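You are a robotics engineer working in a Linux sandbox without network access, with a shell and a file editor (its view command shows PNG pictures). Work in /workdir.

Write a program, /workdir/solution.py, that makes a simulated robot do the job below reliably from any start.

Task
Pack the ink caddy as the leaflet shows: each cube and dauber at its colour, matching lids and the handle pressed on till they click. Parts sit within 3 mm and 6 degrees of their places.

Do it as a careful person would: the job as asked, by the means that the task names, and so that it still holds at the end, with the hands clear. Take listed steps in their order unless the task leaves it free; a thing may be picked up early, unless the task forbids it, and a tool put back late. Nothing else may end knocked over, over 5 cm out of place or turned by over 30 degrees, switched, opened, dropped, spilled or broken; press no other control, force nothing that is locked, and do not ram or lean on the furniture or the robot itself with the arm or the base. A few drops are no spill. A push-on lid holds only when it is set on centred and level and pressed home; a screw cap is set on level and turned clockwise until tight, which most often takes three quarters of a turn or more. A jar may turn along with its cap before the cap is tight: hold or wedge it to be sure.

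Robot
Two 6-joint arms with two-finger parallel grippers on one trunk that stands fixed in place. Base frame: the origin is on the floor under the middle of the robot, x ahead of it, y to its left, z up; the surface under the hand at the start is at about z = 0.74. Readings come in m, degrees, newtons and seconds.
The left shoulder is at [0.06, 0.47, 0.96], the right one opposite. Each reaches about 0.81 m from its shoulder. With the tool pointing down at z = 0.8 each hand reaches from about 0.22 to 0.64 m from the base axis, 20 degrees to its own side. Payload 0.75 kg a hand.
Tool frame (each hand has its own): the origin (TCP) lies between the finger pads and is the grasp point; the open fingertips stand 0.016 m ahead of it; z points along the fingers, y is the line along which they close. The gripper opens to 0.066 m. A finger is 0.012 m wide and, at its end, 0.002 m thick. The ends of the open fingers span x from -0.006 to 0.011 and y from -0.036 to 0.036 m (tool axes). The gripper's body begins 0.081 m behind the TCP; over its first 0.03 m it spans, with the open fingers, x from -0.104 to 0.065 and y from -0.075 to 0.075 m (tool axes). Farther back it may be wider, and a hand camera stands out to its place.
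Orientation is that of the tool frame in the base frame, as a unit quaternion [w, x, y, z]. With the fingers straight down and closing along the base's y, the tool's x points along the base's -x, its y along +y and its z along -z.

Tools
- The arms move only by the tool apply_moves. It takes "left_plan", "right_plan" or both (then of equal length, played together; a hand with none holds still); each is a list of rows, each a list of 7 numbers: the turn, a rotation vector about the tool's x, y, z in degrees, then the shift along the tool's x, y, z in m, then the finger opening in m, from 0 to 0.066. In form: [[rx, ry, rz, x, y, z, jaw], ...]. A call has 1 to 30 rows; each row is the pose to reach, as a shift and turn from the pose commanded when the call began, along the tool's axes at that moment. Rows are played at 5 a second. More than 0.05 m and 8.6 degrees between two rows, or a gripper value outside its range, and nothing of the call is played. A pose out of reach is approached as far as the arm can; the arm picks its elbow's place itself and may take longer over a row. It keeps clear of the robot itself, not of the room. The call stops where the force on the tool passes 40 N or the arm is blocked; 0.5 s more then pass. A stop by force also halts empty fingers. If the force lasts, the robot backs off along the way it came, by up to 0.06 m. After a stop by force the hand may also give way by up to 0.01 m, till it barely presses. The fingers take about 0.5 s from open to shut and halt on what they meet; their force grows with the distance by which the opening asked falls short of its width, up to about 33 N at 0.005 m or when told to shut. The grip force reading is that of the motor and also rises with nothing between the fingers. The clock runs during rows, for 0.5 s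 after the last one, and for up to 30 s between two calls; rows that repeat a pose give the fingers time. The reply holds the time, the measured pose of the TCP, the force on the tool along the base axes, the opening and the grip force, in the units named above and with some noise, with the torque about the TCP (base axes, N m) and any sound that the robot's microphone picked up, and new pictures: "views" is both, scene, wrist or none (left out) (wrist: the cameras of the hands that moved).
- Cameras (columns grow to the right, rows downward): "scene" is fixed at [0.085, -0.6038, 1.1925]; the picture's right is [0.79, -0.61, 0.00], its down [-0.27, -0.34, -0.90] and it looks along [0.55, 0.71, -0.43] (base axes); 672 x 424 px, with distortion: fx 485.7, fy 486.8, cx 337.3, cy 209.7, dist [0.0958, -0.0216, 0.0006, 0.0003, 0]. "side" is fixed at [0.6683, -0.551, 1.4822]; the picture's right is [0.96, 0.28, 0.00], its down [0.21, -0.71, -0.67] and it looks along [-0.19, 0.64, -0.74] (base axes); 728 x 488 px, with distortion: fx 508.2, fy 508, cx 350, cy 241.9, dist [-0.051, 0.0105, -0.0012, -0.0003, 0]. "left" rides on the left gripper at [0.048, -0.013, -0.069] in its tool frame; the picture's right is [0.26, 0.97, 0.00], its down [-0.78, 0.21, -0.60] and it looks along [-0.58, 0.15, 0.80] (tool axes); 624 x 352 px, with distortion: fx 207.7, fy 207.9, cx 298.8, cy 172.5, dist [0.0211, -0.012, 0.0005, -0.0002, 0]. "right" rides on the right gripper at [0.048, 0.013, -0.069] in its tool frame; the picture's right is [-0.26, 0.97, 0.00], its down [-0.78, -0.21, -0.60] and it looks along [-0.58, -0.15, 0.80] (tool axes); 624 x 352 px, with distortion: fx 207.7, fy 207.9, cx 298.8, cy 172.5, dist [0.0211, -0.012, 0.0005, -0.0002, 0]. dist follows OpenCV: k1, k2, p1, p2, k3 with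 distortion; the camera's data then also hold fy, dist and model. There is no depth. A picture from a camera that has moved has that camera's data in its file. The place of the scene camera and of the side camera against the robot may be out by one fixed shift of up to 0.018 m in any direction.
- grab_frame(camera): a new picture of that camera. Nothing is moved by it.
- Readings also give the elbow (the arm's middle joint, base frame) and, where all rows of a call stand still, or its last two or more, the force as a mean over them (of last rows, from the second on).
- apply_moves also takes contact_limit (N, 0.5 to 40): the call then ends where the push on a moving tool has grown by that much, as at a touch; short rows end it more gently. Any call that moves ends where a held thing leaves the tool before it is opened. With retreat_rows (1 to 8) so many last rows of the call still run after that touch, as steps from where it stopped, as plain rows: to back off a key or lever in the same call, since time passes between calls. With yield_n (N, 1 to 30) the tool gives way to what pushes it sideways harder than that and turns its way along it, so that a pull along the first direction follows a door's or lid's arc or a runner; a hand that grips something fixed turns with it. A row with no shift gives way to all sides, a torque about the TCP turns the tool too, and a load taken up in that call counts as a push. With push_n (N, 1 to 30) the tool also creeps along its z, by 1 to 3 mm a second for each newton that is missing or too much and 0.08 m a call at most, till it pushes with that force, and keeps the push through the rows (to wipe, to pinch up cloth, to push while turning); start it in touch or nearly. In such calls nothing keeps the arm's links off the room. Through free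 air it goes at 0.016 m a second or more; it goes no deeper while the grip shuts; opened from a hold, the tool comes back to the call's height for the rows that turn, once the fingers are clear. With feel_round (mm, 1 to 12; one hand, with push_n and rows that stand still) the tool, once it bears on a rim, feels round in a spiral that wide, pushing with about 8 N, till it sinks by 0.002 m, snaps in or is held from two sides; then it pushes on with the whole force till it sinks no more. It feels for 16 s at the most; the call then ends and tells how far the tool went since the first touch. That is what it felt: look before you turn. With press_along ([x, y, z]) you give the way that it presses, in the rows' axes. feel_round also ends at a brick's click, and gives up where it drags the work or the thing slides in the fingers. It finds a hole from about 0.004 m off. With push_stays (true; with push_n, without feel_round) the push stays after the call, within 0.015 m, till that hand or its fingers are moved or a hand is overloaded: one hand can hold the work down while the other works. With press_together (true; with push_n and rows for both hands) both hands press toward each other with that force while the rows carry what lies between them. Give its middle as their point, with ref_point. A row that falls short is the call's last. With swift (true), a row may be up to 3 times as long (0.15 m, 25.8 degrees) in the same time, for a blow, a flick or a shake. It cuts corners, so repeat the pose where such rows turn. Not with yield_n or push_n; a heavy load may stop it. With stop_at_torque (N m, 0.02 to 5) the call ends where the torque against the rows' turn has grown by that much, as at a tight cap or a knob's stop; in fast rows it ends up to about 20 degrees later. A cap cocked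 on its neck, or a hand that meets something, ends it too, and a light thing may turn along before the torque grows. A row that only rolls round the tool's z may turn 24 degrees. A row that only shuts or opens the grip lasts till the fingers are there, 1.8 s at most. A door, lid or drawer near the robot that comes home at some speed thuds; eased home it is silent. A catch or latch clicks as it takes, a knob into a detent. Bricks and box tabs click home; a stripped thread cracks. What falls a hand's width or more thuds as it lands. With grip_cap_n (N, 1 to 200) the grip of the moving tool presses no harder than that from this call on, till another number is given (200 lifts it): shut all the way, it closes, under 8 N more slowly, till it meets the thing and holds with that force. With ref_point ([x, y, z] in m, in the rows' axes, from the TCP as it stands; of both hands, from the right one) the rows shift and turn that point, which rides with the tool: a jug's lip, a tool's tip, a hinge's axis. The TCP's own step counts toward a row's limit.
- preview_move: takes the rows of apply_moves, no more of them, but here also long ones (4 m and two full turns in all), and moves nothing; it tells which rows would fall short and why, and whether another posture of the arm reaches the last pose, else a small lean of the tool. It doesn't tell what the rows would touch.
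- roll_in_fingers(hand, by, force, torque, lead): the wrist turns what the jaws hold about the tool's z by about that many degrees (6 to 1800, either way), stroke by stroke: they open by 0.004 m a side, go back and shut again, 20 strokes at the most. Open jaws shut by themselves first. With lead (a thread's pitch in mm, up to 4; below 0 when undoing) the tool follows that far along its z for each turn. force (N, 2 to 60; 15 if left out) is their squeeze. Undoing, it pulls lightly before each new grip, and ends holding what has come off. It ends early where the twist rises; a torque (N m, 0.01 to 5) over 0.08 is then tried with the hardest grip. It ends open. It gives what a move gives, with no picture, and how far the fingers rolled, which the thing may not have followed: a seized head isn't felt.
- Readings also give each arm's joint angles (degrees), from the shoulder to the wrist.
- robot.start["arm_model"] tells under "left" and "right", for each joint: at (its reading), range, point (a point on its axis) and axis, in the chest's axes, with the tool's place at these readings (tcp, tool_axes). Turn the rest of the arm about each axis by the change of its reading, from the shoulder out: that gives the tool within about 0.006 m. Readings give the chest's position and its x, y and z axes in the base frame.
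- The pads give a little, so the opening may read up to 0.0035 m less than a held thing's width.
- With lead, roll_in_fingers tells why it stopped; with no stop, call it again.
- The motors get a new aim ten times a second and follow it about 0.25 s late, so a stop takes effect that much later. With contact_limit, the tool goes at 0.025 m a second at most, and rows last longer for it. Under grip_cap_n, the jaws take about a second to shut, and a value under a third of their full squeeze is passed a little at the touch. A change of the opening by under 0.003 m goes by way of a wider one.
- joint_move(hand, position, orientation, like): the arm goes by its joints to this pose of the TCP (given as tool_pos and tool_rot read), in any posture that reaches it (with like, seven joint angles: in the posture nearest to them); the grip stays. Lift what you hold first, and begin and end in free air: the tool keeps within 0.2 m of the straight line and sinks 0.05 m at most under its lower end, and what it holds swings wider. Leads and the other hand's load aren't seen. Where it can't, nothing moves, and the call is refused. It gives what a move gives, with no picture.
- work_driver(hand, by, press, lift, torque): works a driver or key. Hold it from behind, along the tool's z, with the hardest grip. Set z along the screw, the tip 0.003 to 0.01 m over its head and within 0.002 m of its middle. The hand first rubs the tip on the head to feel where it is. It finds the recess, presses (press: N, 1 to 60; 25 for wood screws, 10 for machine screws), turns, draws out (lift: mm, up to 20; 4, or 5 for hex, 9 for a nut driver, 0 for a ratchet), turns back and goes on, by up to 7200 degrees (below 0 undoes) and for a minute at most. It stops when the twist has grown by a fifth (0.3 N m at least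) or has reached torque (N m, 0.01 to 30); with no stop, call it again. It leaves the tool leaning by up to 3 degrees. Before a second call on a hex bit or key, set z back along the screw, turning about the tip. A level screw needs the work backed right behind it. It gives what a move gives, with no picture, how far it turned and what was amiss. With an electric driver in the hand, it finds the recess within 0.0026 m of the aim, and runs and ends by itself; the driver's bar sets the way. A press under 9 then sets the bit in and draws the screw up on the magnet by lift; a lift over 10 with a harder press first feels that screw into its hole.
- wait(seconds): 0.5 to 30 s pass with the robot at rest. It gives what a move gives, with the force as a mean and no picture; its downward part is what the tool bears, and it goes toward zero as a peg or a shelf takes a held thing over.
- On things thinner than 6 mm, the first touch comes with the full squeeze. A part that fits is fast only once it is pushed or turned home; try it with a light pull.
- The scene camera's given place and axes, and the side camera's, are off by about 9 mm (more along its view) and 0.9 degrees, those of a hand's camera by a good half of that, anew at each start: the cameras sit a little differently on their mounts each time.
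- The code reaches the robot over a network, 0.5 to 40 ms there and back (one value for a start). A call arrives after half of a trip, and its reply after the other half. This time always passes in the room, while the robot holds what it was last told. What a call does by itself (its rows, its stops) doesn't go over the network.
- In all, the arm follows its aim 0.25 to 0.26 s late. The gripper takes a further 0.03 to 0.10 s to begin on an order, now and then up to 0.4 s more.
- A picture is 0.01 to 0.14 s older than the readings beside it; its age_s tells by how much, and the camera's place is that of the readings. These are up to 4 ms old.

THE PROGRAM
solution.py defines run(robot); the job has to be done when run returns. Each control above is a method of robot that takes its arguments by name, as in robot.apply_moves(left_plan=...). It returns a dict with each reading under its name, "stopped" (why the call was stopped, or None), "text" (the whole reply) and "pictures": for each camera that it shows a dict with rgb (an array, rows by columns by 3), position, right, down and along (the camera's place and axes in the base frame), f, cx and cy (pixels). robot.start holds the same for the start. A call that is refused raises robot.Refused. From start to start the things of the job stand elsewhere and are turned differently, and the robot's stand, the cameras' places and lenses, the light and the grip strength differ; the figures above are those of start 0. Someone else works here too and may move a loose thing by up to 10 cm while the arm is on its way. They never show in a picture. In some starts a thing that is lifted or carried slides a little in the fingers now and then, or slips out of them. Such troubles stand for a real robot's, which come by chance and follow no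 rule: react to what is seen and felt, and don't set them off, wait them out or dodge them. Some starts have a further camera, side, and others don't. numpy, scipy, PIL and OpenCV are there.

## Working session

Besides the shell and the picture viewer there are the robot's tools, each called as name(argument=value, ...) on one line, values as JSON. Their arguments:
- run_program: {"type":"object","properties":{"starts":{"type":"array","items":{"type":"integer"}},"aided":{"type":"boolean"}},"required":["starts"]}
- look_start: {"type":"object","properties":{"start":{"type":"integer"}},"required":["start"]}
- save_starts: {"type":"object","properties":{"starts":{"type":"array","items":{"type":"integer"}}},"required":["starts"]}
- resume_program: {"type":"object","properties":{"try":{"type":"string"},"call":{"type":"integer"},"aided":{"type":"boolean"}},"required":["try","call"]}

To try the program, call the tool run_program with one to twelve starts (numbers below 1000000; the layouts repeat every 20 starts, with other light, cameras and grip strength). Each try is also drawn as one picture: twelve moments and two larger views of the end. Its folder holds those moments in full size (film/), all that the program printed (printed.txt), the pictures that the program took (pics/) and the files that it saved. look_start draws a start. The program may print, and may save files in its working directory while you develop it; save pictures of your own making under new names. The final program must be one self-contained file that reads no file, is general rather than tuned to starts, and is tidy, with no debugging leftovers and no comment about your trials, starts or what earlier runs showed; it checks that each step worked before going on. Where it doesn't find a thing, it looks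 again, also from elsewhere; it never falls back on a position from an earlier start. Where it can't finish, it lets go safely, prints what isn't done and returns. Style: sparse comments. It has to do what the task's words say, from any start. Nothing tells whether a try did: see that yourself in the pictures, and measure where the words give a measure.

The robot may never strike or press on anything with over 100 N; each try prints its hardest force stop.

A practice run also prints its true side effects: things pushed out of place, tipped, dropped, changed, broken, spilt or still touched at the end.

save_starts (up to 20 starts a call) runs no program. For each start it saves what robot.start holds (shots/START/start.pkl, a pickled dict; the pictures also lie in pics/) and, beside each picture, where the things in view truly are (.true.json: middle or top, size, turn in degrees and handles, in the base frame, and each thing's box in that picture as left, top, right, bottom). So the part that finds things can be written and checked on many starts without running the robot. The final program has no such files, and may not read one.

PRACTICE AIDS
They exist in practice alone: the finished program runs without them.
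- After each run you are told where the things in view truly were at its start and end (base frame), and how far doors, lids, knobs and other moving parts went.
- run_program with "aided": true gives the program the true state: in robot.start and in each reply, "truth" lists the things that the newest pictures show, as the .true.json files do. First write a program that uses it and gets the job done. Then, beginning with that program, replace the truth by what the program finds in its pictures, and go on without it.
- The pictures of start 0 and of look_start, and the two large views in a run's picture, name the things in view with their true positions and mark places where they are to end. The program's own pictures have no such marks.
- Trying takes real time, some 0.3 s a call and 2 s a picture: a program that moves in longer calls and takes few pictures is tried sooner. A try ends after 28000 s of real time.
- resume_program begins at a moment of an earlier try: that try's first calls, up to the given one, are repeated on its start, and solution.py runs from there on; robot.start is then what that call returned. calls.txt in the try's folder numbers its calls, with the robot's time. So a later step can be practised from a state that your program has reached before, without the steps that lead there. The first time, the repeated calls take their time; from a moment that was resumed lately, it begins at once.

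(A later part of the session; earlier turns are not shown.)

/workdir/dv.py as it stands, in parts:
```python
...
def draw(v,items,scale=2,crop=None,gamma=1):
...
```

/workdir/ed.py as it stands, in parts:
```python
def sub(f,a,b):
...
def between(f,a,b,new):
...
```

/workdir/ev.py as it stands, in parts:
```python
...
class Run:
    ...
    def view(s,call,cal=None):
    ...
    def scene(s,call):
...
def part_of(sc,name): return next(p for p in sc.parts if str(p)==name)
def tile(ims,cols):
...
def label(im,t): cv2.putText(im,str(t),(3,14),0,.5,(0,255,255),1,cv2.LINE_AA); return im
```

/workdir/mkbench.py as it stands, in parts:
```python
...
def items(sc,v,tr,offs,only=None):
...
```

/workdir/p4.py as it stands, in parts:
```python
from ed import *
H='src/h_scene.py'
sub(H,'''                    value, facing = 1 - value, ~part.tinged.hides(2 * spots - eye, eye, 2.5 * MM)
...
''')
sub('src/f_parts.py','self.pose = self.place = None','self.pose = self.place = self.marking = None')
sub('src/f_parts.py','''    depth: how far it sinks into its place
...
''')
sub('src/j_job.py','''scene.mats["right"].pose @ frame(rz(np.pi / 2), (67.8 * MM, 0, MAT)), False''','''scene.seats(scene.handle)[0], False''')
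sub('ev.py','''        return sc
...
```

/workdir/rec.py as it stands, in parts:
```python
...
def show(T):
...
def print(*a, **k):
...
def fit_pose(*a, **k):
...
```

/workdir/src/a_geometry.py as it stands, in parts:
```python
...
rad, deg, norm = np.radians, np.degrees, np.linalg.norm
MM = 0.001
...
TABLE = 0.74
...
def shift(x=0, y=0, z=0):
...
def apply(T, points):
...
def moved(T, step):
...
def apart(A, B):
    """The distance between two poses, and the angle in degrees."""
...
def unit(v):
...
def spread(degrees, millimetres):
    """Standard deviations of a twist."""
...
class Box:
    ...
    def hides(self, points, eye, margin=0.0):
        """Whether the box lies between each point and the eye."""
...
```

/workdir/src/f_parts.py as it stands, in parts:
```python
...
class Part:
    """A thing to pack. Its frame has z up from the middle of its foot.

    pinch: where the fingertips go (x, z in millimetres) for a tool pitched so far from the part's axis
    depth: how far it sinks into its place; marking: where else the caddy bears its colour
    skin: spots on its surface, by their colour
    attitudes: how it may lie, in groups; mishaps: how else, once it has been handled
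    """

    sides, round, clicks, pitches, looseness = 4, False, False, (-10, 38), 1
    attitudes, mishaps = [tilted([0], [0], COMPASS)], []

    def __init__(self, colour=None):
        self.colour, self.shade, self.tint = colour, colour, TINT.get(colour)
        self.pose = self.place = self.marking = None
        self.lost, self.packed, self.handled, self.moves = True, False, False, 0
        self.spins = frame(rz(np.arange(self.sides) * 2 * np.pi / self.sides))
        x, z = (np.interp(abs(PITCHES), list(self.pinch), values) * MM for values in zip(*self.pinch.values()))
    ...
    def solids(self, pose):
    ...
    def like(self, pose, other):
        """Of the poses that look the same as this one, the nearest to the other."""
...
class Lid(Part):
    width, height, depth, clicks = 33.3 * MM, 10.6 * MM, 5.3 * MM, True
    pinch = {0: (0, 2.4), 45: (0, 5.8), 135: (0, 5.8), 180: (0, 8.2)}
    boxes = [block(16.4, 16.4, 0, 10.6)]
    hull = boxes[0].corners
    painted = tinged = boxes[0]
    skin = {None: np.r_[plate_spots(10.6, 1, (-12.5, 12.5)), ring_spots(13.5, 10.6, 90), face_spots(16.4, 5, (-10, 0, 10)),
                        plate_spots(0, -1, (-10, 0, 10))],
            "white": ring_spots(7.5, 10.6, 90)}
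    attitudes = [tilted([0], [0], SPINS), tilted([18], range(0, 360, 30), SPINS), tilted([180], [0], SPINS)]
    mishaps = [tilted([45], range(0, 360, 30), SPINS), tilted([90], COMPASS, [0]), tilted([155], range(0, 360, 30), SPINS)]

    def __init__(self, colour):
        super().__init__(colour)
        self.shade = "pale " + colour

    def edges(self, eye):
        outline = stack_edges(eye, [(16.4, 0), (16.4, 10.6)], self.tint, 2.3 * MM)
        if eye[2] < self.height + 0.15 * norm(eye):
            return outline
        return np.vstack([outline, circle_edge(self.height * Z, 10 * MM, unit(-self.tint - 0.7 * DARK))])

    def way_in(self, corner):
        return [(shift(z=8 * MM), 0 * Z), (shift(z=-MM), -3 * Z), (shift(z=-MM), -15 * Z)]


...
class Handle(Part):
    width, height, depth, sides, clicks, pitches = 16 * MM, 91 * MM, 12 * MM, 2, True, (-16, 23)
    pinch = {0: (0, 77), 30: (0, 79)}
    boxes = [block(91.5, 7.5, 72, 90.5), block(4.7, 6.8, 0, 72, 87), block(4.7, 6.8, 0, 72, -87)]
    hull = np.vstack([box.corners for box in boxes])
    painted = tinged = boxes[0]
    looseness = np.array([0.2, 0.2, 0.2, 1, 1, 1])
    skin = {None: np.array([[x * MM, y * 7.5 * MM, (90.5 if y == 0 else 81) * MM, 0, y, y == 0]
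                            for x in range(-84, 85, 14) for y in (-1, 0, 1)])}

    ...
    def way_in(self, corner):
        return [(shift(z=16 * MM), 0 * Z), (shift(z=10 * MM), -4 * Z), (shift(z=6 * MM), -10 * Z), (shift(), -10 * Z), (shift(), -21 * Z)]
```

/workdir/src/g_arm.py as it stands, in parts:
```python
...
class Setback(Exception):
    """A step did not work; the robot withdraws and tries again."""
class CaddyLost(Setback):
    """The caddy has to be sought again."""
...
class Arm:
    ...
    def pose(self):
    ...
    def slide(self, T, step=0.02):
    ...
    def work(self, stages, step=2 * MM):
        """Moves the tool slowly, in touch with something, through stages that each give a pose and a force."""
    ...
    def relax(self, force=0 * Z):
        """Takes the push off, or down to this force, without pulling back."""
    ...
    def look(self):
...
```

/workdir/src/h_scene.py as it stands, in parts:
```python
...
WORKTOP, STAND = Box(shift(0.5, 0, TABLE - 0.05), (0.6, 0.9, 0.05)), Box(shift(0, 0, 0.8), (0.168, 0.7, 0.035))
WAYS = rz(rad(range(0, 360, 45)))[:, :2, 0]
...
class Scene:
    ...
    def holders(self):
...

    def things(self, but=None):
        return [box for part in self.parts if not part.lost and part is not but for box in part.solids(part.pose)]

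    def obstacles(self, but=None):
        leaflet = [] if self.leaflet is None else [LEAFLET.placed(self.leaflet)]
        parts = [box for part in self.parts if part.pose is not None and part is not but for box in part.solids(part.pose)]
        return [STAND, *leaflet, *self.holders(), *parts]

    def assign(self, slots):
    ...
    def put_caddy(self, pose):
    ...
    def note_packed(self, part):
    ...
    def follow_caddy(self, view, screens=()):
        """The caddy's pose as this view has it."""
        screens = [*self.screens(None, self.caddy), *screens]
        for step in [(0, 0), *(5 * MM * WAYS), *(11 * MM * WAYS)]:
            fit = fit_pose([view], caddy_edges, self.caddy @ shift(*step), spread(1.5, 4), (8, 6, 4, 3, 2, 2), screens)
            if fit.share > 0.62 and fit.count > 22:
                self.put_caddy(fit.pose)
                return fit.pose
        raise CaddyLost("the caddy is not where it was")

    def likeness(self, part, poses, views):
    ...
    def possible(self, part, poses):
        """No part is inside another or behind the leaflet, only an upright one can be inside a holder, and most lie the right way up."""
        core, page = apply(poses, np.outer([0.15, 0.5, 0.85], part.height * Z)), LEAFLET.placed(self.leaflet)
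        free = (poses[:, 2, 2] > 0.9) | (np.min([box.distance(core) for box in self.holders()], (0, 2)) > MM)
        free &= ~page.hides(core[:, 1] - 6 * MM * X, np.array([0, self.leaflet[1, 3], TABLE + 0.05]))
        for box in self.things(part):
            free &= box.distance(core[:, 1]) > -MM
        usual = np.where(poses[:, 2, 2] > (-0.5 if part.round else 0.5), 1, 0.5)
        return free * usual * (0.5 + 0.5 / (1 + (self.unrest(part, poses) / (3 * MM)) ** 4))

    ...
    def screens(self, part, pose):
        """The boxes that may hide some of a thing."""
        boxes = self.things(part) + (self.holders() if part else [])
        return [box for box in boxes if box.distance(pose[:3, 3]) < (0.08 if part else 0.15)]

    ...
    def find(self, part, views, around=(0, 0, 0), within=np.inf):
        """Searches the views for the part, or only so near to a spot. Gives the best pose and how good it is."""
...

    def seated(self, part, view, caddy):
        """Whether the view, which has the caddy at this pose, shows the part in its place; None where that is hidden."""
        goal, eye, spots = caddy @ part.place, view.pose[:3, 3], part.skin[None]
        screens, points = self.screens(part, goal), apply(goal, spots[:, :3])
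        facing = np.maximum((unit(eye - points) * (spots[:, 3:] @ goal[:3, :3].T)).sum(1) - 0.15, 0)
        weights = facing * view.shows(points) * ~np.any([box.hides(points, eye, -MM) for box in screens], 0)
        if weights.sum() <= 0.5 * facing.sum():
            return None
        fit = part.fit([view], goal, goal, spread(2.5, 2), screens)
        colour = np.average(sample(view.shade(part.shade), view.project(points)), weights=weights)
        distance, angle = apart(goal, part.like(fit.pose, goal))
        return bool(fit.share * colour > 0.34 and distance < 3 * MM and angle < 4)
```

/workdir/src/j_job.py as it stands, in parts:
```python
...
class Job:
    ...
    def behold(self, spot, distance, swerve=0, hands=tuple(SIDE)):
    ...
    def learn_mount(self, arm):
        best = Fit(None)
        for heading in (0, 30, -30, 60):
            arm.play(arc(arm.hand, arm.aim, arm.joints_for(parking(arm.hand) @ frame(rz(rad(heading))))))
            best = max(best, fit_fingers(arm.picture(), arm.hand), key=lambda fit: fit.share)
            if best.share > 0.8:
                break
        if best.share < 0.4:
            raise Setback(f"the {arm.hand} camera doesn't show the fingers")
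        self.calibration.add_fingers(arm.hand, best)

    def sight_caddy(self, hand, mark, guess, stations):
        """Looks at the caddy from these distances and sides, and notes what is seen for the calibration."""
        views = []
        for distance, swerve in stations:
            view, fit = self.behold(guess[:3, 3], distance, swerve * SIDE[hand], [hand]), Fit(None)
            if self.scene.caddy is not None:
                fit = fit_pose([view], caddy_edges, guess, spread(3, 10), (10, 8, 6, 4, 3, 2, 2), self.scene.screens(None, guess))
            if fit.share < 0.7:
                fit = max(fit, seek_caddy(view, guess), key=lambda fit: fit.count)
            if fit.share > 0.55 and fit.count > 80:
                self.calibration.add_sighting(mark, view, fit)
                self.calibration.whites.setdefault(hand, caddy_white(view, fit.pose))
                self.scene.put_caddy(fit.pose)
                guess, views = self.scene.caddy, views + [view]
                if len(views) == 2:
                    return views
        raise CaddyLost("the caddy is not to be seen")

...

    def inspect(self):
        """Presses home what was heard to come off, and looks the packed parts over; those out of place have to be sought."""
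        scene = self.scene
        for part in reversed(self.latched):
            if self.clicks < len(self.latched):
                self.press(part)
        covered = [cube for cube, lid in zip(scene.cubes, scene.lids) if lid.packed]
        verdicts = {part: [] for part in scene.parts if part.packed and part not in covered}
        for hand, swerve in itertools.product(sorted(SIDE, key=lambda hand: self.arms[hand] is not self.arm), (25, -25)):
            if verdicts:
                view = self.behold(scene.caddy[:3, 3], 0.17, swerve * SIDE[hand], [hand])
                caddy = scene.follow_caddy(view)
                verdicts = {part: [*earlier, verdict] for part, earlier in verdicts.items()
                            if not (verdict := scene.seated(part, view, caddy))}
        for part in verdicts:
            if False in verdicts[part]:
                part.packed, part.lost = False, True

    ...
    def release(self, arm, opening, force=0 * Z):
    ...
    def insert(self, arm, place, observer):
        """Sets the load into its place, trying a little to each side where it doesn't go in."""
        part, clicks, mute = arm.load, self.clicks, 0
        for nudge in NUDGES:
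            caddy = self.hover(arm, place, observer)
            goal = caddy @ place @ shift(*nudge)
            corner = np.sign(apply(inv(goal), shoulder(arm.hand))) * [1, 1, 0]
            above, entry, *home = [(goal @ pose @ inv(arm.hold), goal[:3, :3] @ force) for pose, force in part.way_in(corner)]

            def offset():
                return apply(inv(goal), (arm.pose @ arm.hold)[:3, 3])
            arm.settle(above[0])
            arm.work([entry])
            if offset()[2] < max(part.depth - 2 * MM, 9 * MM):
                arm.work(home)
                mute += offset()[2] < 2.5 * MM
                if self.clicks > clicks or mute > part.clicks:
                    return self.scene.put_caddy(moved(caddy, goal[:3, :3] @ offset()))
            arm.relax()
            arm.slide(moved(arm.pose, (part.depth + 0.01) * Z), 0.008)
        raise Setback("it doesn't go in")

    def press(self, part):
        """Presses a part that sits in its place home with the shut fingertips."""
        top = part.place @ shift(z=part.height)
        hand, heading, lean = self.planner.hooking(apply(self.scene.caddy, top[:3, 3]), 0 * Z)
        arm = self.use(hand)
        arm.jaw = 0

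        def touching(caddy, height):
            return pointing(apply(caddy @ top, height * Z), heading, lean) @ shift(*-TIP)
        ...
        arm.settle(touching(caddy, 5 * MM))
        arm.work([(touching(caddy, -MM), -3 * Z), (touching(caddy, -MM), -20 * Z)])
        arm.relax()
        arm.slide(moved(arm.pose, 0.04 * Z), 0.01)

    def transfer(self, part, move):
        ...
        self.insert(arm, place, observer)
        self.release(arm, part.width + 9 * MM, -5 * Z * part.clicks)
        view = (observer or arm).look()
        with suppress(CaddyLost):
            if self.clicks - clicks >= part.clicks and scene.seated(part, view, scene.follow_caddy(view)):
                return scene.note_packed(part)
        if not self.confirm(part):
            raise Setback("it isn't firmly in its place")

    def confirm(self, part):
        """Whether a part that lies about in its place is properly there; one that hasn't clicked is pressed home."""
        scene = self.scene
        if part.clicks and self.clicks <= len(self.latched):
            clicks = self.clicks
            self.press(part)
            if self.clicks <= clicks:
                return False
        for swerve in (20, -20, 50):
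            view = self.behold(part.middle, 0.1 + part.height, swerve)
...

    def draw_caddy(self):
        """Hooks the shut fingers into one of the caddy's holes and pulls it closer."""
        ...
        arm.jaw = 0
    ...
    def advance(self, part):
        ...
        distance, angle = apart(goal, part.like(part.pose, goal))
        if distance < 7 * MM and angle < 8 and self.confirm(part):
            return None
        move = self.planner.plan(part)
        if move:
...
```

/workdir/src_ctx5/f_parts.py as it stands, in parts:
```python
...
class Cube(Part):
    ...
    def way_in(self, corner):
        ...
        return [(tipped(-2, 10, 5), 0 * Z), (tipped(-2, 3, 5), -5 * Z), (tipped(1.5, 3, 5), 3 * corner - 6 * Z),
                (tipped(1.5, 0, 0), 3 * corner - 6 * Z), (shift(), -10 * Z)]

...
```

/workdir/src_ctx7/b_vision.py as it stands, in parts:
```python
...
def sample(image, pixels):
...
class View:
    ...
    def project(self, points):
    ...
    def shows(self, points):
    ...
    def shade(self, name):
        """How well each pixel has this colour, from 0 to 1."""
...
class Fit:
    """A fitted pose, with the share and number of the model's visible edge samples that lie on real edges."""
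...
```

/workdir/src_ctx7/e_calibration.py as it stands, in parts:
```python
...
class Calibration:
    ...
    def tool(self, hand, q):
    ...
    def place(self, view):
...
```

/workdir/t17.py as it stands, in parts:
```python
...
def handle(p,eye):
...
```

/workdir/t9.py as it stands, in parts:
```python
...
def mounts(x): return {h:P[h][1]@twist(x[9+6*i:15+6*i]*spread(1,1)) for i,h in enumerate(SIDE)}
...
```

```bash
cd /workdir && grep -n "advance handle" runs/025_start33/log.txt | head -1; awk '/advance handle/{f=1} f' runs/025_start33/log.txt | head -90 | cut -c1-190
```

```text
346: 540 1450.5   178 advance handle 1 caddy [324.7  38.9]
 540 1450.5   178 advance handle 1 caddy [324.7  38.9]
 540 1450.5   179   move handle right pitch 15.0 open 29 from [ 598.9 -222.   795.6] tilt 0 lean 15 PACK lean 15
 542 1458.2   179     update  [-0.5 -1.3 -0. ][-0.1  0.   1.3]  []
 544 1461.9   179     close 0.70 [0.7 0.7 0.4][-0.1  0.  -0.8] 
 546 1467.6   179     work miss [-0.9  4.2 -0.8] [1.6, 0.0, 1.7]
 547 1469.5   179     gripped 0.0152
 552 1487.0   181     held 0.63 [ 0.8 -0.   0.2][-0.2 -0.1  0.1]
 555 1492.3   182     held 0.70 [ 0.4 -0.3  2.7][ 0.3  0.3 -0.4]
 559 1503.2   182     settled [0.3 1.4 1.3]
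 560 1505.7   182     work [-1.4  0.7  6.2][ 0.3  0.4 -0.1] [-0.8, -0.4, 5.3]
 561 1509.5   182    HEARD snap STOP None
 561 1509.5   182     work [-11.2   1.7 -16.8][ 1.   2.  -0.1] [3.3, 3.0, 11.8]
 565 1515.8   182     fit follow_caddy 0.23 21 [ 1.4 -0.4  0.8][ 0.   0.5 -0.2]
 565 1515.8   183     fit follow_caddy 0.46 51 [ 4.3 -0.7  0.7][-0.2  0.  -0.1]
 565 1515.8   183     fit follow_caddy 0.33 36 [ 3.3 -2.9  1.7][ 0.1 -0.3 -0.2]
 565 1515.8   183     fit follow_caddy 0.17 13 [-0.4  0.3  0.7][0.  0.4 0. ]
 565 1515.8   183     fit follow_caddy 0.18 18 [-2.7 -2.3  0.9][ 0.5 -0.3 -0.6]
 565 1515.8   183     fit follow_caddy 0.16 15 [-1.6  0.4  0.6][ 0.1 -0.5 -0.3]
 565 1515.8   183     fit follow_caddy 0.19 17 [-1.5  0.2 -1.9][-1.1 -0.1 -0. ]
 565 1515.8   183     fit follow_caddy 0.12 9 [2.4 0.4 1.5][-0.6  0.5  0.6]
 565 1515.8   183     fit follow_caddy 0.35 37 [ 4.7  1.  -0.8][-0.5 -0.6  0.5]
 565 1515.8   183     fit follow_caddy 0.56 70 [ 2.1 -0.8  1.1][-0.5 -0.  -0.3]
 565 1515.8   183     fit follow_caddy 0.35 41 [3.9 3.  2. ][ 0.2 -1.   0.5]
 565 1515.8   183     fit follow_caddy 0.18 14 [ 0.9 -0.4  2.2][-0.1 -0.3 -0.6]
 565 1515.8   183     fit follow_caddy 0.22 24 [-2.5  1.2 -0.1][ 0.2  0.1 -0.5]
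 565 1515.8   183     fit follow_caddy 0.19 19 [ 1.2 -1.4 -0.3][-0.1  0.   0.3]
 565 1515.8   183     fit follow_caddy 0.21 20 [-2.  -2.4 -0.3][-0.  -0.5  0.1]
 565 1515.8   183     fit follow_caddy 0.15 10 [-0.   0.3 -1.4][ 0.3 -0.2 -0.2]
 565 1515.8   183     fit follow_caddy 0.28 25 [ 1.3 -2.  -2.2][ 1.3 -0.5  0. ]
 568 1530.5   184     fit follow_caddy 0.35 49 [ 2.  -1.9 -0.9][-0.4  0.1 -0.2]
 568 1530.5   184     fit follow_caddy 0.60 103 [ 5.7 -1.7 -0.5][-0.2  0.2 -0. ]
 568 1530.5   184     fit follow_caddy 0.21 26 [-0.9 -1.1 -0.5][-0.1  0.   0.4]
 568 1530.5   184     fit follow_caddy 0.18 21 [1.9 1.  0.4][ 0.1  0.2 -1.1]
 568 1530.5   184     fit follow_caddy 0.21 21 [ 0.2 -1.1 -1.4][-0.1 -0.1  0.2]
 568 1530.5   184     fit follow_caddy 0.21 30 [-3.  -1.9  0. ][ 0.1  0.1 -0.3]
 568 1530.5   184     fit follow_caddy 0.26 35 [-1.7  1.6 -0.6][-0.2 -0.2 -0.3]
 568 1530.5   184     fit follow_caddy 0.36 50 [ 2.6  3.  -1.8][-1.1  0.4 -0.3]
 568 1530.5   184     fit follow_caddy 0.60 102 [ 7.2  1.8 -0.5][-0.2  0.2 -0. ]
 568 1530.5   184     fit follow_caddy 0.60 102 [-0.3 -1.7 -0.4][-0.1  0.1 -0. ]
 568 1530.5   184     fit follow_caddy 0.32 44 [ 2.8  0.6 -1.6][-1.   0.7  0.4]
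 568 1530.5   184     fit follow_caddy 0.13 12 [-1.5  0.6  0.5][ 0.3  0.1 -0.3]
 568 1530.5   184     fit follow_caddy 0.17 22 [-2.5  0.1 -1.2][-0.1 -0.3  0.4]
 568 1530.5   184     fit follow_caddy 0.25 39 [-0.  -1.9  0.2][ 0.2 -0.  -0.2]
 568 1530.5   184     fit follow_caddy 0.27 46 [-3.  -1.4  1.9][-1.5 -0.1  0. ]
 568 1530.5   184     fit follow_caddy 0.28 43 [1.4 1.8 1.7][-1.7  0.2  0. ]
 568 1530.5   184     fit follow_caddy 0.36 70 [ 4.3 -0.9  3.7][-0.9 -0.6  0.2]
 568 1530.5   184   SETBACK handle, the caddy is not where it was
 572 1541.3   184     fit sight_caddy 0.34 44 [ 3.3 -1.  -1.1][-3.3 -2.2  0.9]
 574 1547.6   185     fit sight_caddy 0.36 44 [ 3.6 -2.4  0.6][ 0.9 -0.3  0.2]
 576 1553.1   186     fit sight_caddy 0.61 111 [10.6 -2.1 -1. ][-0.   0.2 -0. ]
 578 1558.0   187     fit sight_caddy 0.32 43 [ 2.1 -2.  -0.3][-0.2  0.  -0.3]
 580 1563.7   188     fit sight_caddy 0.67 118 [11.1 -2.  -0.6][ 0.   0.1 -0.1]
 580 1563.7   188   SETBACK handle, the caddy is not to be seen
 584 1574.9   188     fit sight_caddy 0.79 78 [-0.5 -0.3  0.2][-0.5  0.   0.1]
 586 1580.5   189     fit sight_caddy 0.74 58 [-0.2 -0.3  0.3][-0.1 -0.   0. ]
 588 1585.0   189     fit sight_caddy 0.75 91 [-0.4 -0.1 -1.1][-0.1  0.3  0.1]
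 590 1589.2   189     fit sight_caddy 0.77 63 [-0.  -0.3  0. ][-0.4  0.2 -0. ]
 592 1594.3   189     fit sight_caddy 0.70 94 [-0.2 -0.4 -0.9][ 0.2 -0.2 -0.1]
 595 1609.0   189     fit sight_caddy 0.77 70 [ 1.5  0.  -1.2][-0.1  0.4  0.1]
 597 1614.8   190     fit sight_caddy 0.70 51 [ 1.3  0.1 -0.6][-0.1  0.2  0. ]
 599 1619.8   190     fit sight_caddy 0.83 96 [ 1.7  0.1 -1.2][-0.5  0.2  0.1]
 601 1624.0   191     fit sight_caddy 0.81 72 [-0.3  0.  -1.3][-0.2  0.2  0.1]
 603 1629.2   191     fit sight_caddy 0.75 107 [ 0.2  0.6 -2. ][-0.2  0.2  0.1]
 603 1629.2   193   solve 29 rms [0.2 0.3 0.2 0.9 0.9 1. ] max [1.  0.9 0.5 2.7 2.4 2.7]
 603 1629.2   194   caddy [324.1  39.  740. ][ 0.   0.  88.8] {'name': 'weighted ink caddy', 'centre': [0.321, 0.04, 0.756], 'size': [0.2, 0.164, 0.032], 'yaw': -91.0, 'tilt': 0, 'foot_top_z
 603 1629.2   194 advance handle 3 caddy [324.1  39. ]
 608 1651.2   196   found handle [323.8  39.7 802.7] 
 610 1656.5   196     seatfit handle 0.57 [ 0.1 -0.4 -0.6][-0.4 -0.5  0.2]
 610 1656.5   196     packed handle 
 610 1656.5   196 inspect
 612 1660.1   196     not seated purple lid False
 612 1660.1   196     not seated red dauber None
 612 1660.1   196     not seated orange dauber None
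 612 1660.1   196     not seated yellow dauber None
 614 1666.0   197     seatfit purple lid 0.00 [-0.1 -0.9 -0.1][ 0.1  0.5 -0.2]
 614 1666.0   197     not seated purple lid False
 614 1666.0   197     seatfit red dauber 0.00 [0. 0. 0.][-0.  0.  0.]
 614 1666.0   197     not seated red dauber False
 614 1666.0   197     seatfit orange dauber 0.00 [0. 0. 0.][-0.  0.  0.]
 614 1666.0   197     not seated orange dauber False
 614 1666.0   197     seatfit yellow dauber 0.00 [0. 0. 0.][-0.  0.  0.]
 614 1666.0   197     not seated yellow dauber False
 617 1681.0   197     not seated purple lid None
 617 1681.0   197     not seated red dauber None
 617 1681.0   197     not seated orange dauber None
 617 1681.0   197     not seated yellow dauber None
 619 1686.5   197     not seated purple lid None
 619 1686.5   197     not seated red dauber None
 619 1686.5   197     seatfit orange dauber 0.00 [0. 0. 0.][ 0.  0. -0.]
 619 1686.5   197     not seated orange dauber False
```

```bash
cd /workdir && cat > z3.py <<'EOF'
from ev import *
# z3.py folder calls... : whole views with the believed parts
r=Run(sys.argv[1]); ims=[]
for c in map(int,sys.argv[2:]):
    v=r.view(c); sc=r.scene(c)
    if os.environ.get('FOLLOW'): sc.follow_caddy(v)
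    ims.append(label(draw(v,[(p.edges,p.pose) for p in sc.parts if p.pose is not None and not os.environ.get('RAW')],1.5,None,.8),f"{c} {r.looks[c]['by']}"))
cv2.imwrite('v/a.png',tile(ims,2))
EOF
FOLLOW=1 OMP_NUM_THREADS=1 python z3.py 025_start33 612 614 617 619
```

```text
(no output)
```

View /workdir/v/a.png

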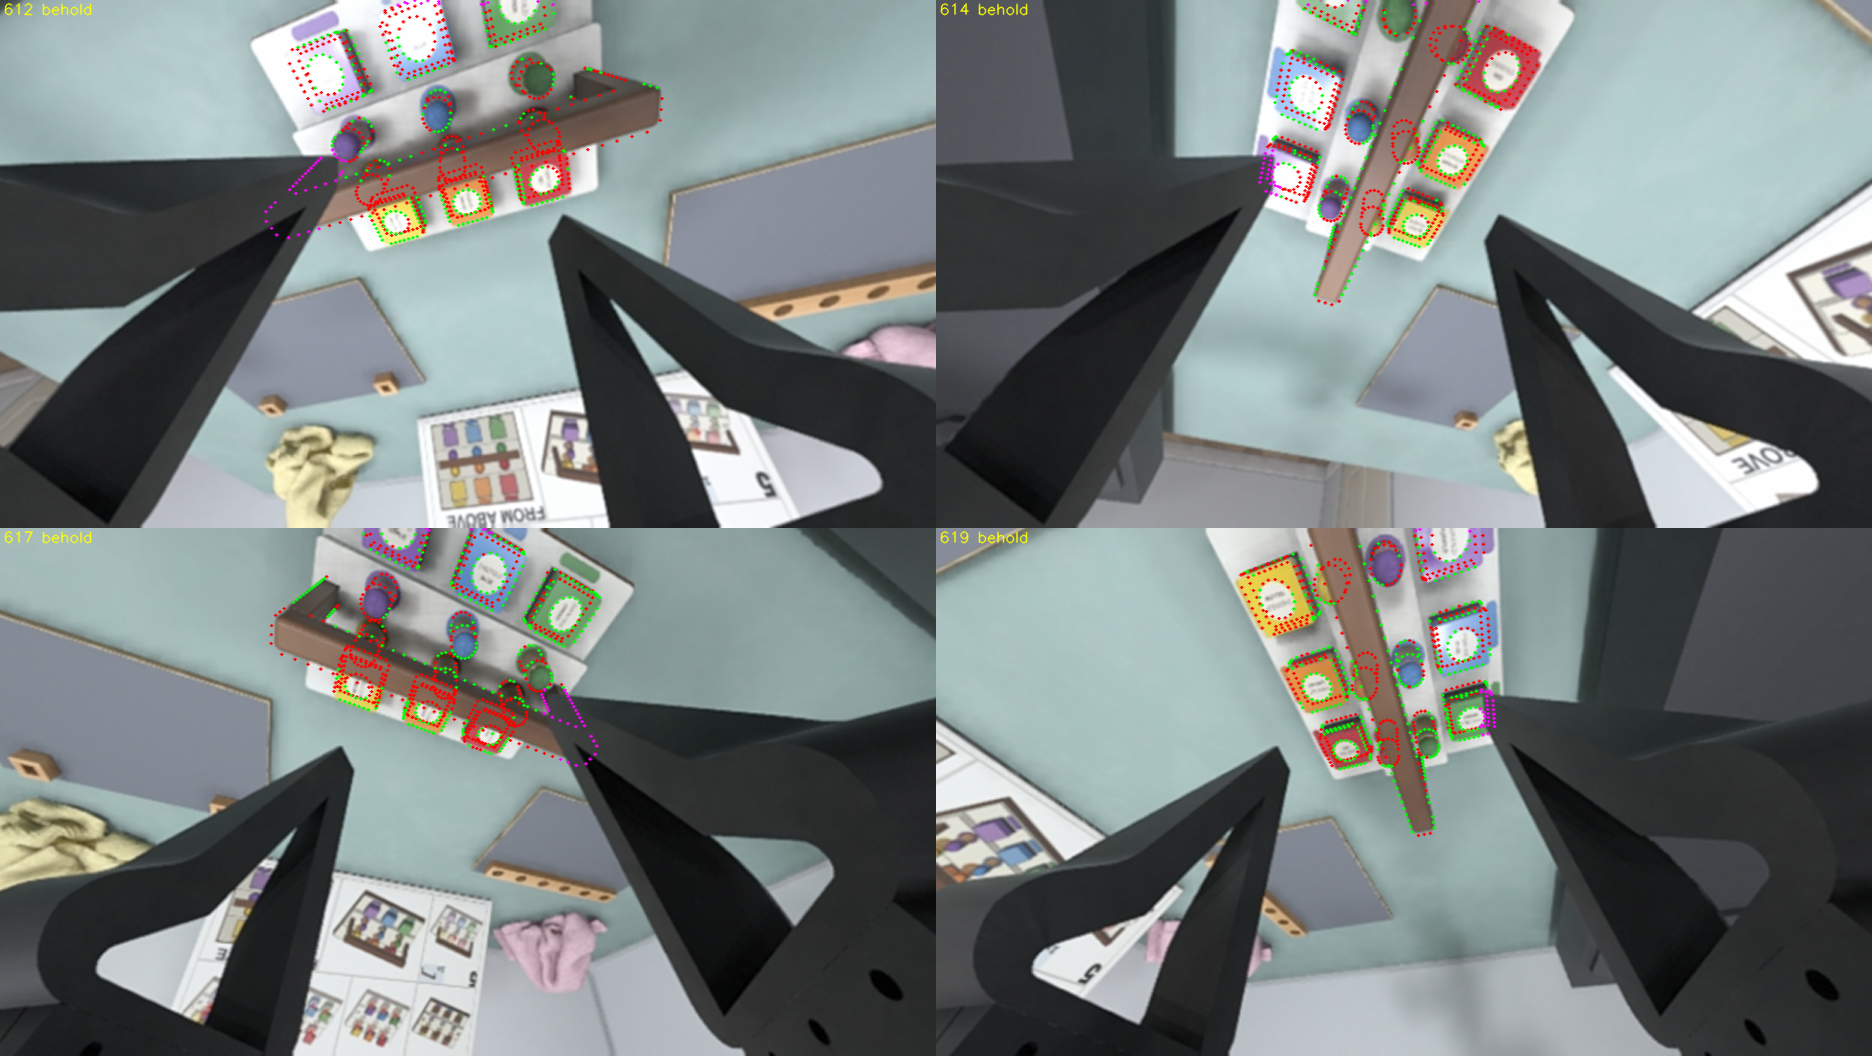

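```bash
cd /workdir && cat > z4.py <<'EOF'
from ev import *
r=Run('025_start20'); c0=np.array([.763,.341,.764]); out=[]
for c,e in r.looks.items():
    if e['by']!='behold' : continue
    cal=r.cal(e); T=cal.tool(e['hand'],e['q'])@cal.mounts[e['hand']]; d=norm(T[:3,3]-c0)
    if d<.3: out.append((d,c))
ims=[]
for d,c in sorted(out)[:12]:
    v=r.view(c); sc=r.scene(max(c,45)); p=part_of(sc,'red dauber'); pose,score=sc.find(p,[v],c0,.08)
    x,y=np.clip(v.project(c0[None])[0],(70,70),(554,282))
    print(c,round(d,3),v.project(c0[None]),v.shows(c0),round(score,2), None if pose is None else show(pose), sc.possible(p,shift(*c0-.024*Z)[None]))
    ims.append(label(draw(v,[(p.edges,pose)] if pose is not None else [],3,(y-70,y+70,x-70,x+70),.8),c))
print(show(sc.leaflet))
cv2.imwrite('v/a.png',tile(ims,4))
EOF
OMP_NUM_THREADS=1 python z4.py
```

```text
423 0.218 [[271.61 132.91]] [ True] 0.11 [760.9  362.56 744.89] [ 12.33  59.68 -33.45] [0.]
427 0.22 [[263.69 127.11]] [ True] 0.26 [838.35 371.81 747.95] [  84.65   18.71 -130.47] [0.]
740 0.22 [[268.37 131.47]] [ True] 0.15 [764.64 358.57 743.82] [  9.62  56.82 -15.09] [0.]
319 0.22 [[265.93 128.66]] [ True] 0.18 [772.54 359.96 741.79] [  2.63  54.14 -20.34] [0.]
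370 0.22 [[267.64 131.35]] [ True] 0.15 [762.17 355.3  743.32] [  5.61  56.39 -12.59] [0.]
323 0.221 [[276.17 132.01]] [ True] 0.12 [759.73 359.96 745.48] [ 15.    59.55 -26.51] [0.]
476 0.221 [[269.7  128.13]] [ True] 0.16 [762.59 356.23 743.23] [  7.31  56.04 -13.72] [0.]
484 0.223 [[283.74  90.46]] [ True] 0 None [0.]
748 0.223 [[292.29  89.22]] [ True] 0.19 [761.78 354.66 748.74] [-1.75 89.99  1.75] [0.]
382 0.23 [[283.68  98.26]] [ True] 0.38 [811.11 366.31 742.83] [  69.27   17.79 -136.01] [0.]
331 0.233 [[251.67  91.95]] [ True] 0 None [0.]
699 0.24 [[277.17 105.56]] [ True] 0 None [0.]
[664. 104. 740.] [ 0.   0.  -1.5]
```

View /workdir/v/a.png

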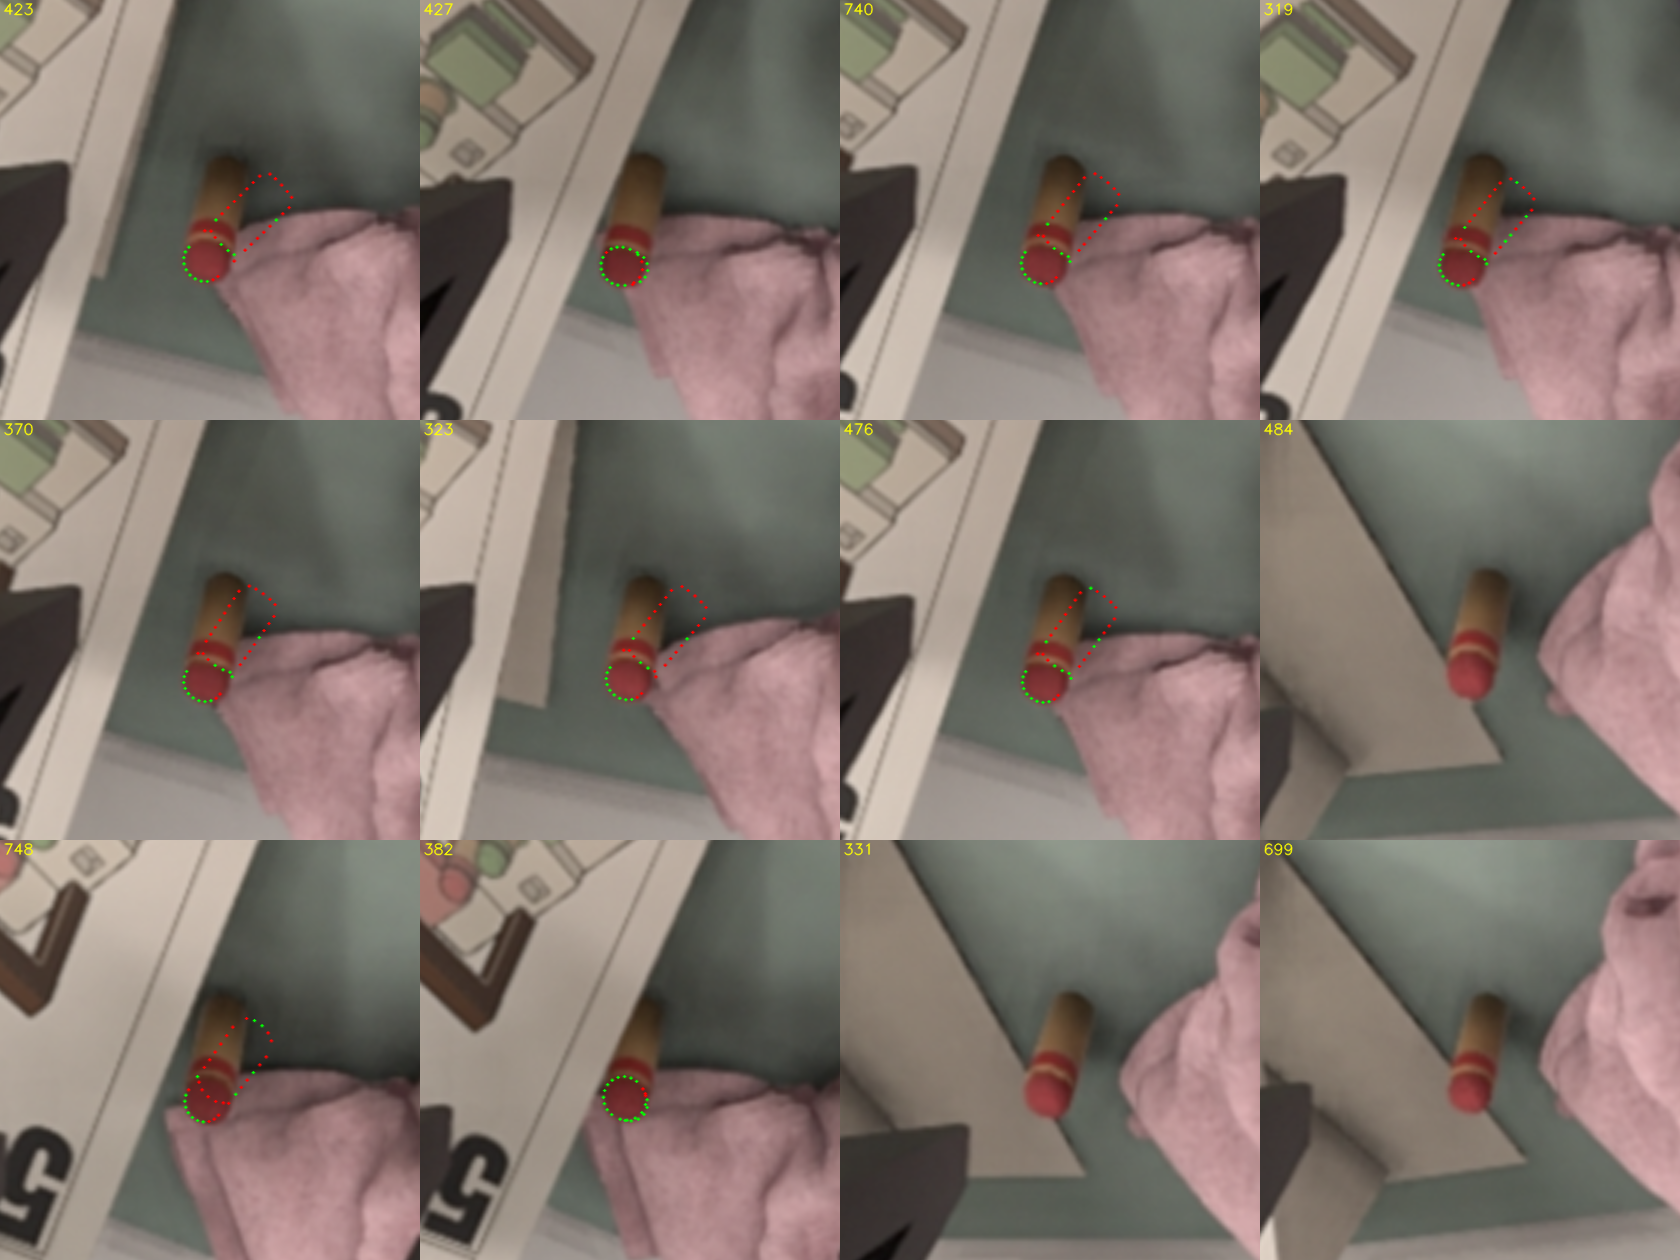

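```bash
cd /workdir && cat > p5.py <<'EOF'
from ed import *
H='src/h_scene.py'; J='src/j_job.py'
sub(H,'''        free &= ~page.hides(core[:, 1] - 6 * MM * X, np.array([0, self.leaflet[1, 3], TABLE + 0.05]))
''','''        free &= ~page.hides(core[:, 1] - 6 * MM * X, core[:, 1] - 0.3 * self.leaflet[:3, 0])
''')
sub(H,'''        for step in [(0, 0), *(5 * MM * WAYS), *(11 * MM * WAYS)]:
            fit = fit_pose([view], caddy_edges, self.caddy @ shift(*step), spread(1.5, 4), (8, 6, 4, 3, 2, 2), screens)
            if fit.share > 0.62 and fit.count > 22:
                self.put_caddy(fit.pose)
                return fit.pose
        raise CaddyLost("the caddy is not where it was")
''','''        best = Fit(None)
        for step in [(0, 0), *(5 * MM * WAYS), *(11 * MM * WAYS)]:
            fit = fit_pose([view], caddy_edges, self.caddy @ shift(*step), spread(1.5, 4), (8, 6, 4, 3, 2, 2), screens)
            best = max(best, fit, key=lambda fit: fit.share * (fit.count > 20))
            if best.share > 0.62:
                break
        if best.share < 0.52:
            raise CaddyLost("the caddy is not where it was")
        self.put_caddy(best.pose)
        return best.pose
''')
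sub(H,'''        boxes = self.things(part) + (self.holders() if part else [])
''','''        boxes = self.things(part) + self.holders() if part else self.things(lost_too=True)
''')
sub(H,'''    def things(self, but=None):
        return [box for part in self.parts if not part.lost and part is not but for box in part.solids(part.pose)]
''','''    def things(self, but=None, lost_too=False):
        parts = [part for part in self.parts if part is not but and part.pose is not None and (lost_too or not part.lost)]
        return [box for part in parts for box in part.solids(part.pose)]
''')
sub(H,'''        parts = [box for part in self.parts if part.pose is not None and part is not but for box in part.solids(part.pose)]
        return [STAND, *leaflet, *self.holders(), *parts]
''','''        return [STAND, *leaflet, *self.holders(), *self.things(but, lost_too=True)]
''')
between(H,'''    def seated(self''',None,'''    def seated(self, part, view, caddy):
        """Whether the view, which has the caddy at this pose, shows the part in its place; None where that is hidden or glares."""
        goal, eye, spots = caddy @ part.place, view.pose[:3, 3], part.skin[None]
        screens, points = self.screens(part, goal), apply(goal, spots[:, :3])
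        facing = np.maximum((unit(eye - points) * (spots[:, 3:] @ goal[:3, :3].T)).sum(1) - 0.15, 0)
        hidden = np.any([box.hides(points, eye, np.clip(box.distance(points).min() / 4 - MM, -MM, 4 * MM)) for box in screens], 0)
        agreed, glare = sample(view.shade(part.shade), view.project(points)), sample(view.rgb, view.project(points)).max(1) > 242
        weights = facing * view.shows(points) * ~hidden * np.maximum(agreed, ~glare)
        fit = part.fit([view], goal, goal, spread(2.5, 2), screens)
        distance, angle = apart(goal, part.like(fit.pose, goal))
        if weights.sum() <= 0.5 * facing.sum():
            return None
        return bool(fit.share * np.average(agreed, weights=weights) > 0.34 and distance < 3 * MM and angle < 4)
''')
sub(J,'if fit.share > 0.55 and fit.count > 80:','if fit.share > 0.55 and fit.count > 80 or fit.share > 0.68 and fit.count > 45:')
sub(J,'''            if False in verdicts[part]:
                part.packed''','''            if False in verdicts[part] and not self.looks_seated(part):
                part.packed''')
sub(J,'''    def inspect(self):''','''    def looks_seated(self, part):
        """Whether a close look from one of several sides shows the part in its place, or none shows it to be missing."""
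        scene, verdicts = self.scene, []
        for swerve in (20, -20, 55, -55):
            if not any(verdicts):
                view = self.behold(apply(scene.caddy, part.place[:3, 3]), 0.13 + 0.05 * scene.handle.handled, swerve)
                verdicts.append(scene.seated(part, view, scene.follow_caddy(view)))
        return any(verdicts) or False not in verdicts

    def inspect(self):''')
between(J,'''        self.release(arm, part.width + 9 * MM, -5 * Z * part.clicks)''','''    def draw_caddy''','''        self.release(arm, part.width + 9 * MM, -5 * Z * part.clicks)
        done = self.clicks > clicks
        if not part.clicks:
            with suppress(CaddyLost):
                view = arm.look()
                done = scene.seated(part, view, scene.follow_caddy(view))
        if not (done or self.confirm(part)):
            raise Setback("it isn't firmly in its place")
        scene.note_packed(part)

    def confirm(self, part):
        """Whether a part that lies about in its place is properly there; one that hasn't clicked is pressed home."""
        if part.clicks and self.clicks <= len(self.latched):
            return self.press(part)
        return self.looks_seated(part)

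''')
sub(J,'''        if distance < 7 * MM and angle < 8 and self.confirm(part):
            return None
''','''        if distance < 7 * MM and angle < 8 and self.confirm(part):
            return scene.note_packed(part)
''')
sub(J,'''        """Presses a part that sits in its place home with the shut fingertips."""
        top = part.place @ shift(z=part.height)
''','''        """Presses a part that sits in its place home with the shut fingertips. Tells whether it clicked."""
        top, clicks = part.place @ shift(z=part.height), self.clicks
''')
sub(J,'''        arm.work([(touching(caddy, -MM), -3 * Z), (touching(caddy, -MM), -20 * Z)])
        arm.relax()
        arm.slide(moved(arm.pose, 0.04 * Z), 0.01)
''','''        for force in (3, 12, 18, 25):
            if self.clicks == clicks:
                arm.work([(touching(caddy, -MM), -force * Z)])
        arm.relax()
        arm.slide(moved(arm.pose, 0.04 * Z), 0.01)
        return self.clicks > clicks
''')
sub(J,'''                arm.work(home)
                mute += offset()[2] < 2.5 * MM
                if self.clicks > clicks or mute > part.clicks:
                    return self.scene.put_caddy(moved(caddy, goal[:3, :3] @ offset()))
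''','''                arm.work(home)
                for force in part.presses:
                    if self.clicks == clicks and offset()[2] > -4 * MM:
                        arm.work([(home[-1][0], -force * Z)])
                deep += offset()[2] < 2.5 * MM
                if self.clicks > clicks or deep > part.clicks:
                    return self.scene.put_caddy(moved(caddy, goal[:3, :3] @ np.clip(offset(), -2.5 * MM, 2.5 * MM)))
''')
sub(J,'part, clicks, mute = arm.load','part, clicks, deep = arm.load')
F='src/f_parts.py'
sub(F,'(shift(z=-MM), -3 * Z), (shift(z=-MM), -15 * Z)]','(shift(z=-MM), -3 * Z), (shift(z=-MM), -10 * Z)]')
sub(F,', (shift(), -10 * Z), (shift(), -21 * Z)]',', (shift(), -10 * Z)]')
sub(F,'width, height, depth, clicks = 33.3 * MM, 10.6 * MM, 5.3 * MM, True','width, height, depth, clicks, presses = 33.3 * MM, 10.6 * MM, 5.3 * MM, True, [15]')
sub(F,'''sides, clicks, pitches = 16 * MM, 91 * MM, 12 * MM, 2, True, (-16, 23)''','''sides, clicks, presses, pitches = 16 * MM, 91 * MM, 12 * MM, 2, True, [14, 18, 22], (-16, 23)''')
sub(F,'''    sides, round, clicks, pitches, looseness = 4, False, False, (-10, 38), 1''','''    sides, round, clicks, presses, pitches, looseness = 4, False, False, [], (-10, 38), 1''')
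sub(F,'''    skin: spots on its surface, by their colour
''','''    presses: the forces to try until it clicks
    skin: spots on its surface, by their colour
''')
EOF
python p5.py; cat w5.py | head -40; grep -n "^ *[0-9]* *[0-9.]* *[0-9]*    work" runs/025_start31/log.txt | tail -4 | cut -c1-150
```

```text
exec(open('sv.py').read())
def w2(s):
    c,caddy,leaf,mats,parts=pickle.load(open(f'v/w2_{s}.pkl','rb'))
    cal=Calibration(); cal.__dict__.update(c); sc=Scene(); sc.caddy,sc.leaflet=caddy,leaf
    for h in mats: sc.mats[h].pose=mats[h]
    for p,(a,b,c) in zip(sc.parts,parts): p.pose,p.place,p.lost=a,b,c
    return cal,sc
lean = lambda T: deg(np.arctan2(-T[2, 0], -T[2, 2]))
if __name__=='__main__':
 for s in map(int,sys.argv[1:]):
    cal,sc=w2(s); pl=Planner(sc,cal); t0=time.time(); out=[]
    for it in range(4):
        hook,pull,poses=pl.haul(); lane=[CADDY_BOXES[0].placed(p) for p in poses[2:]]; again=False
        for part in sc.parts:
            if not part.lost and min(b.distance(apply(part.pose,part.hull)).min() for b in lane)<.012:
                m=pl.plan(part,lane); out.append(f'ASIDE {part} {m and m.hand}')
                if m: part.pose=m.target; again=True; break
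        if not again: break
    rim=apply(shift(z=5*MM),square_edges(np.zeros(3),.1,.082,DARK,9)[:,:3])
    hk=pl.hooking(apply(sc.caddy,hook),pull)
    print(s,'yaw',round(deg(yaw_of(sc.caddy))),'->',round(deg(yaw_of(poses[-1]))),poses[-1][:2,3]*1e3,'matgap',round(gaps(sc.floors(),apply(poses,rim)).min()*1e3),hk[0],round(hk[1]),hk[2])
    sc.put_caddy(poses[-1])
    for step in sc.steps:
        for part in step:
            if part.lost: continue
            txt=[]
            for k in range(6):
                m=pl.plan(part)
                if m is None: txt.append('NONE'); break
                g=part.grasps[m.pitch]
                txt.append(f'{m.hand[0]}{lean(m.source@g):.0f}/{lean(m.target@g):.0f}'+('n' if m.opening<part.width+.01 else ''))
                part.pose=m.target
                if m.packs: part.packed=True; break
            if len(txt)>1 or txt[0]=='NONE' or 'n' in txt[0] or max(lean(m.source@g),lean(m.target@g))>31 or lean(m.target@g)<0 or part is sc.handle: out.append(f'{str(part)[:3]}{str(part).split()[-1][0].upper()}:'+' '.join(txt))
    T=pl.lookout('left',m.target@g); 
    print('    ',round(time.time()-t0),'s',' | '.join(out),'obs',T[:3,3]*1e3)
```

```bash
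cd /workdir && grep -n "shade(\|\.free" src/*.py | cut -c1-200
```

```text
src/b_vision.py:32:        self.free = np.float32(((grid > 1) & (grid < np.array(rgb.shape[1::-1]) - 2)).all(2))
src/b_vision.py:48:        return sample(self.free, self.project(np.atleast_2d(points))) > 0.99
src/b_vision.py:50:    def shade(self, name):
src/b_vision.py:66:        mask = np.uint8(self.shade(name) * self.free > 0.5)
src/b_vision.py:129:    free = sample(view.free, track) > 0.99
src/c_caddy.py:62:    image = band_pass(np.log(sample(view.rgb.min(2), pixels) + 12), np.float32(sample(view.free, pixels) > 0.99))
src/c_caddy.py:83:        votes[i, j] += sample(view.shade("pale " + colour) * view.free, view.project(marks)).sum()
src/c_caddy.py:123:        table, free = sample(view.shade("table"), pixels), sample(view.free, pixels)
src/c_caddy.py:124:        total, count = total + free * (sample(view.shade(name), pixels) * (1 - table) - table), count + free
src/d_hand.py:53:    cv2.fillConvexPoly(view.free, hull, 0)
src/d_hand.py:54:    cv2.polylines(view.free, [hull], True, 0, 2 * margin + 1)
src/h_scene.py:91:                free = sample(view.free, pixels) > 0.99
src/h_scene.py:95:                value = sample(view.shade(shade), pixels)
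src/h_scene.py:229:        agreed, glare = sample(view.shade(part.shade), view.project(points)), sample(view.rgb, view.project(points)).max(1) > 242
```

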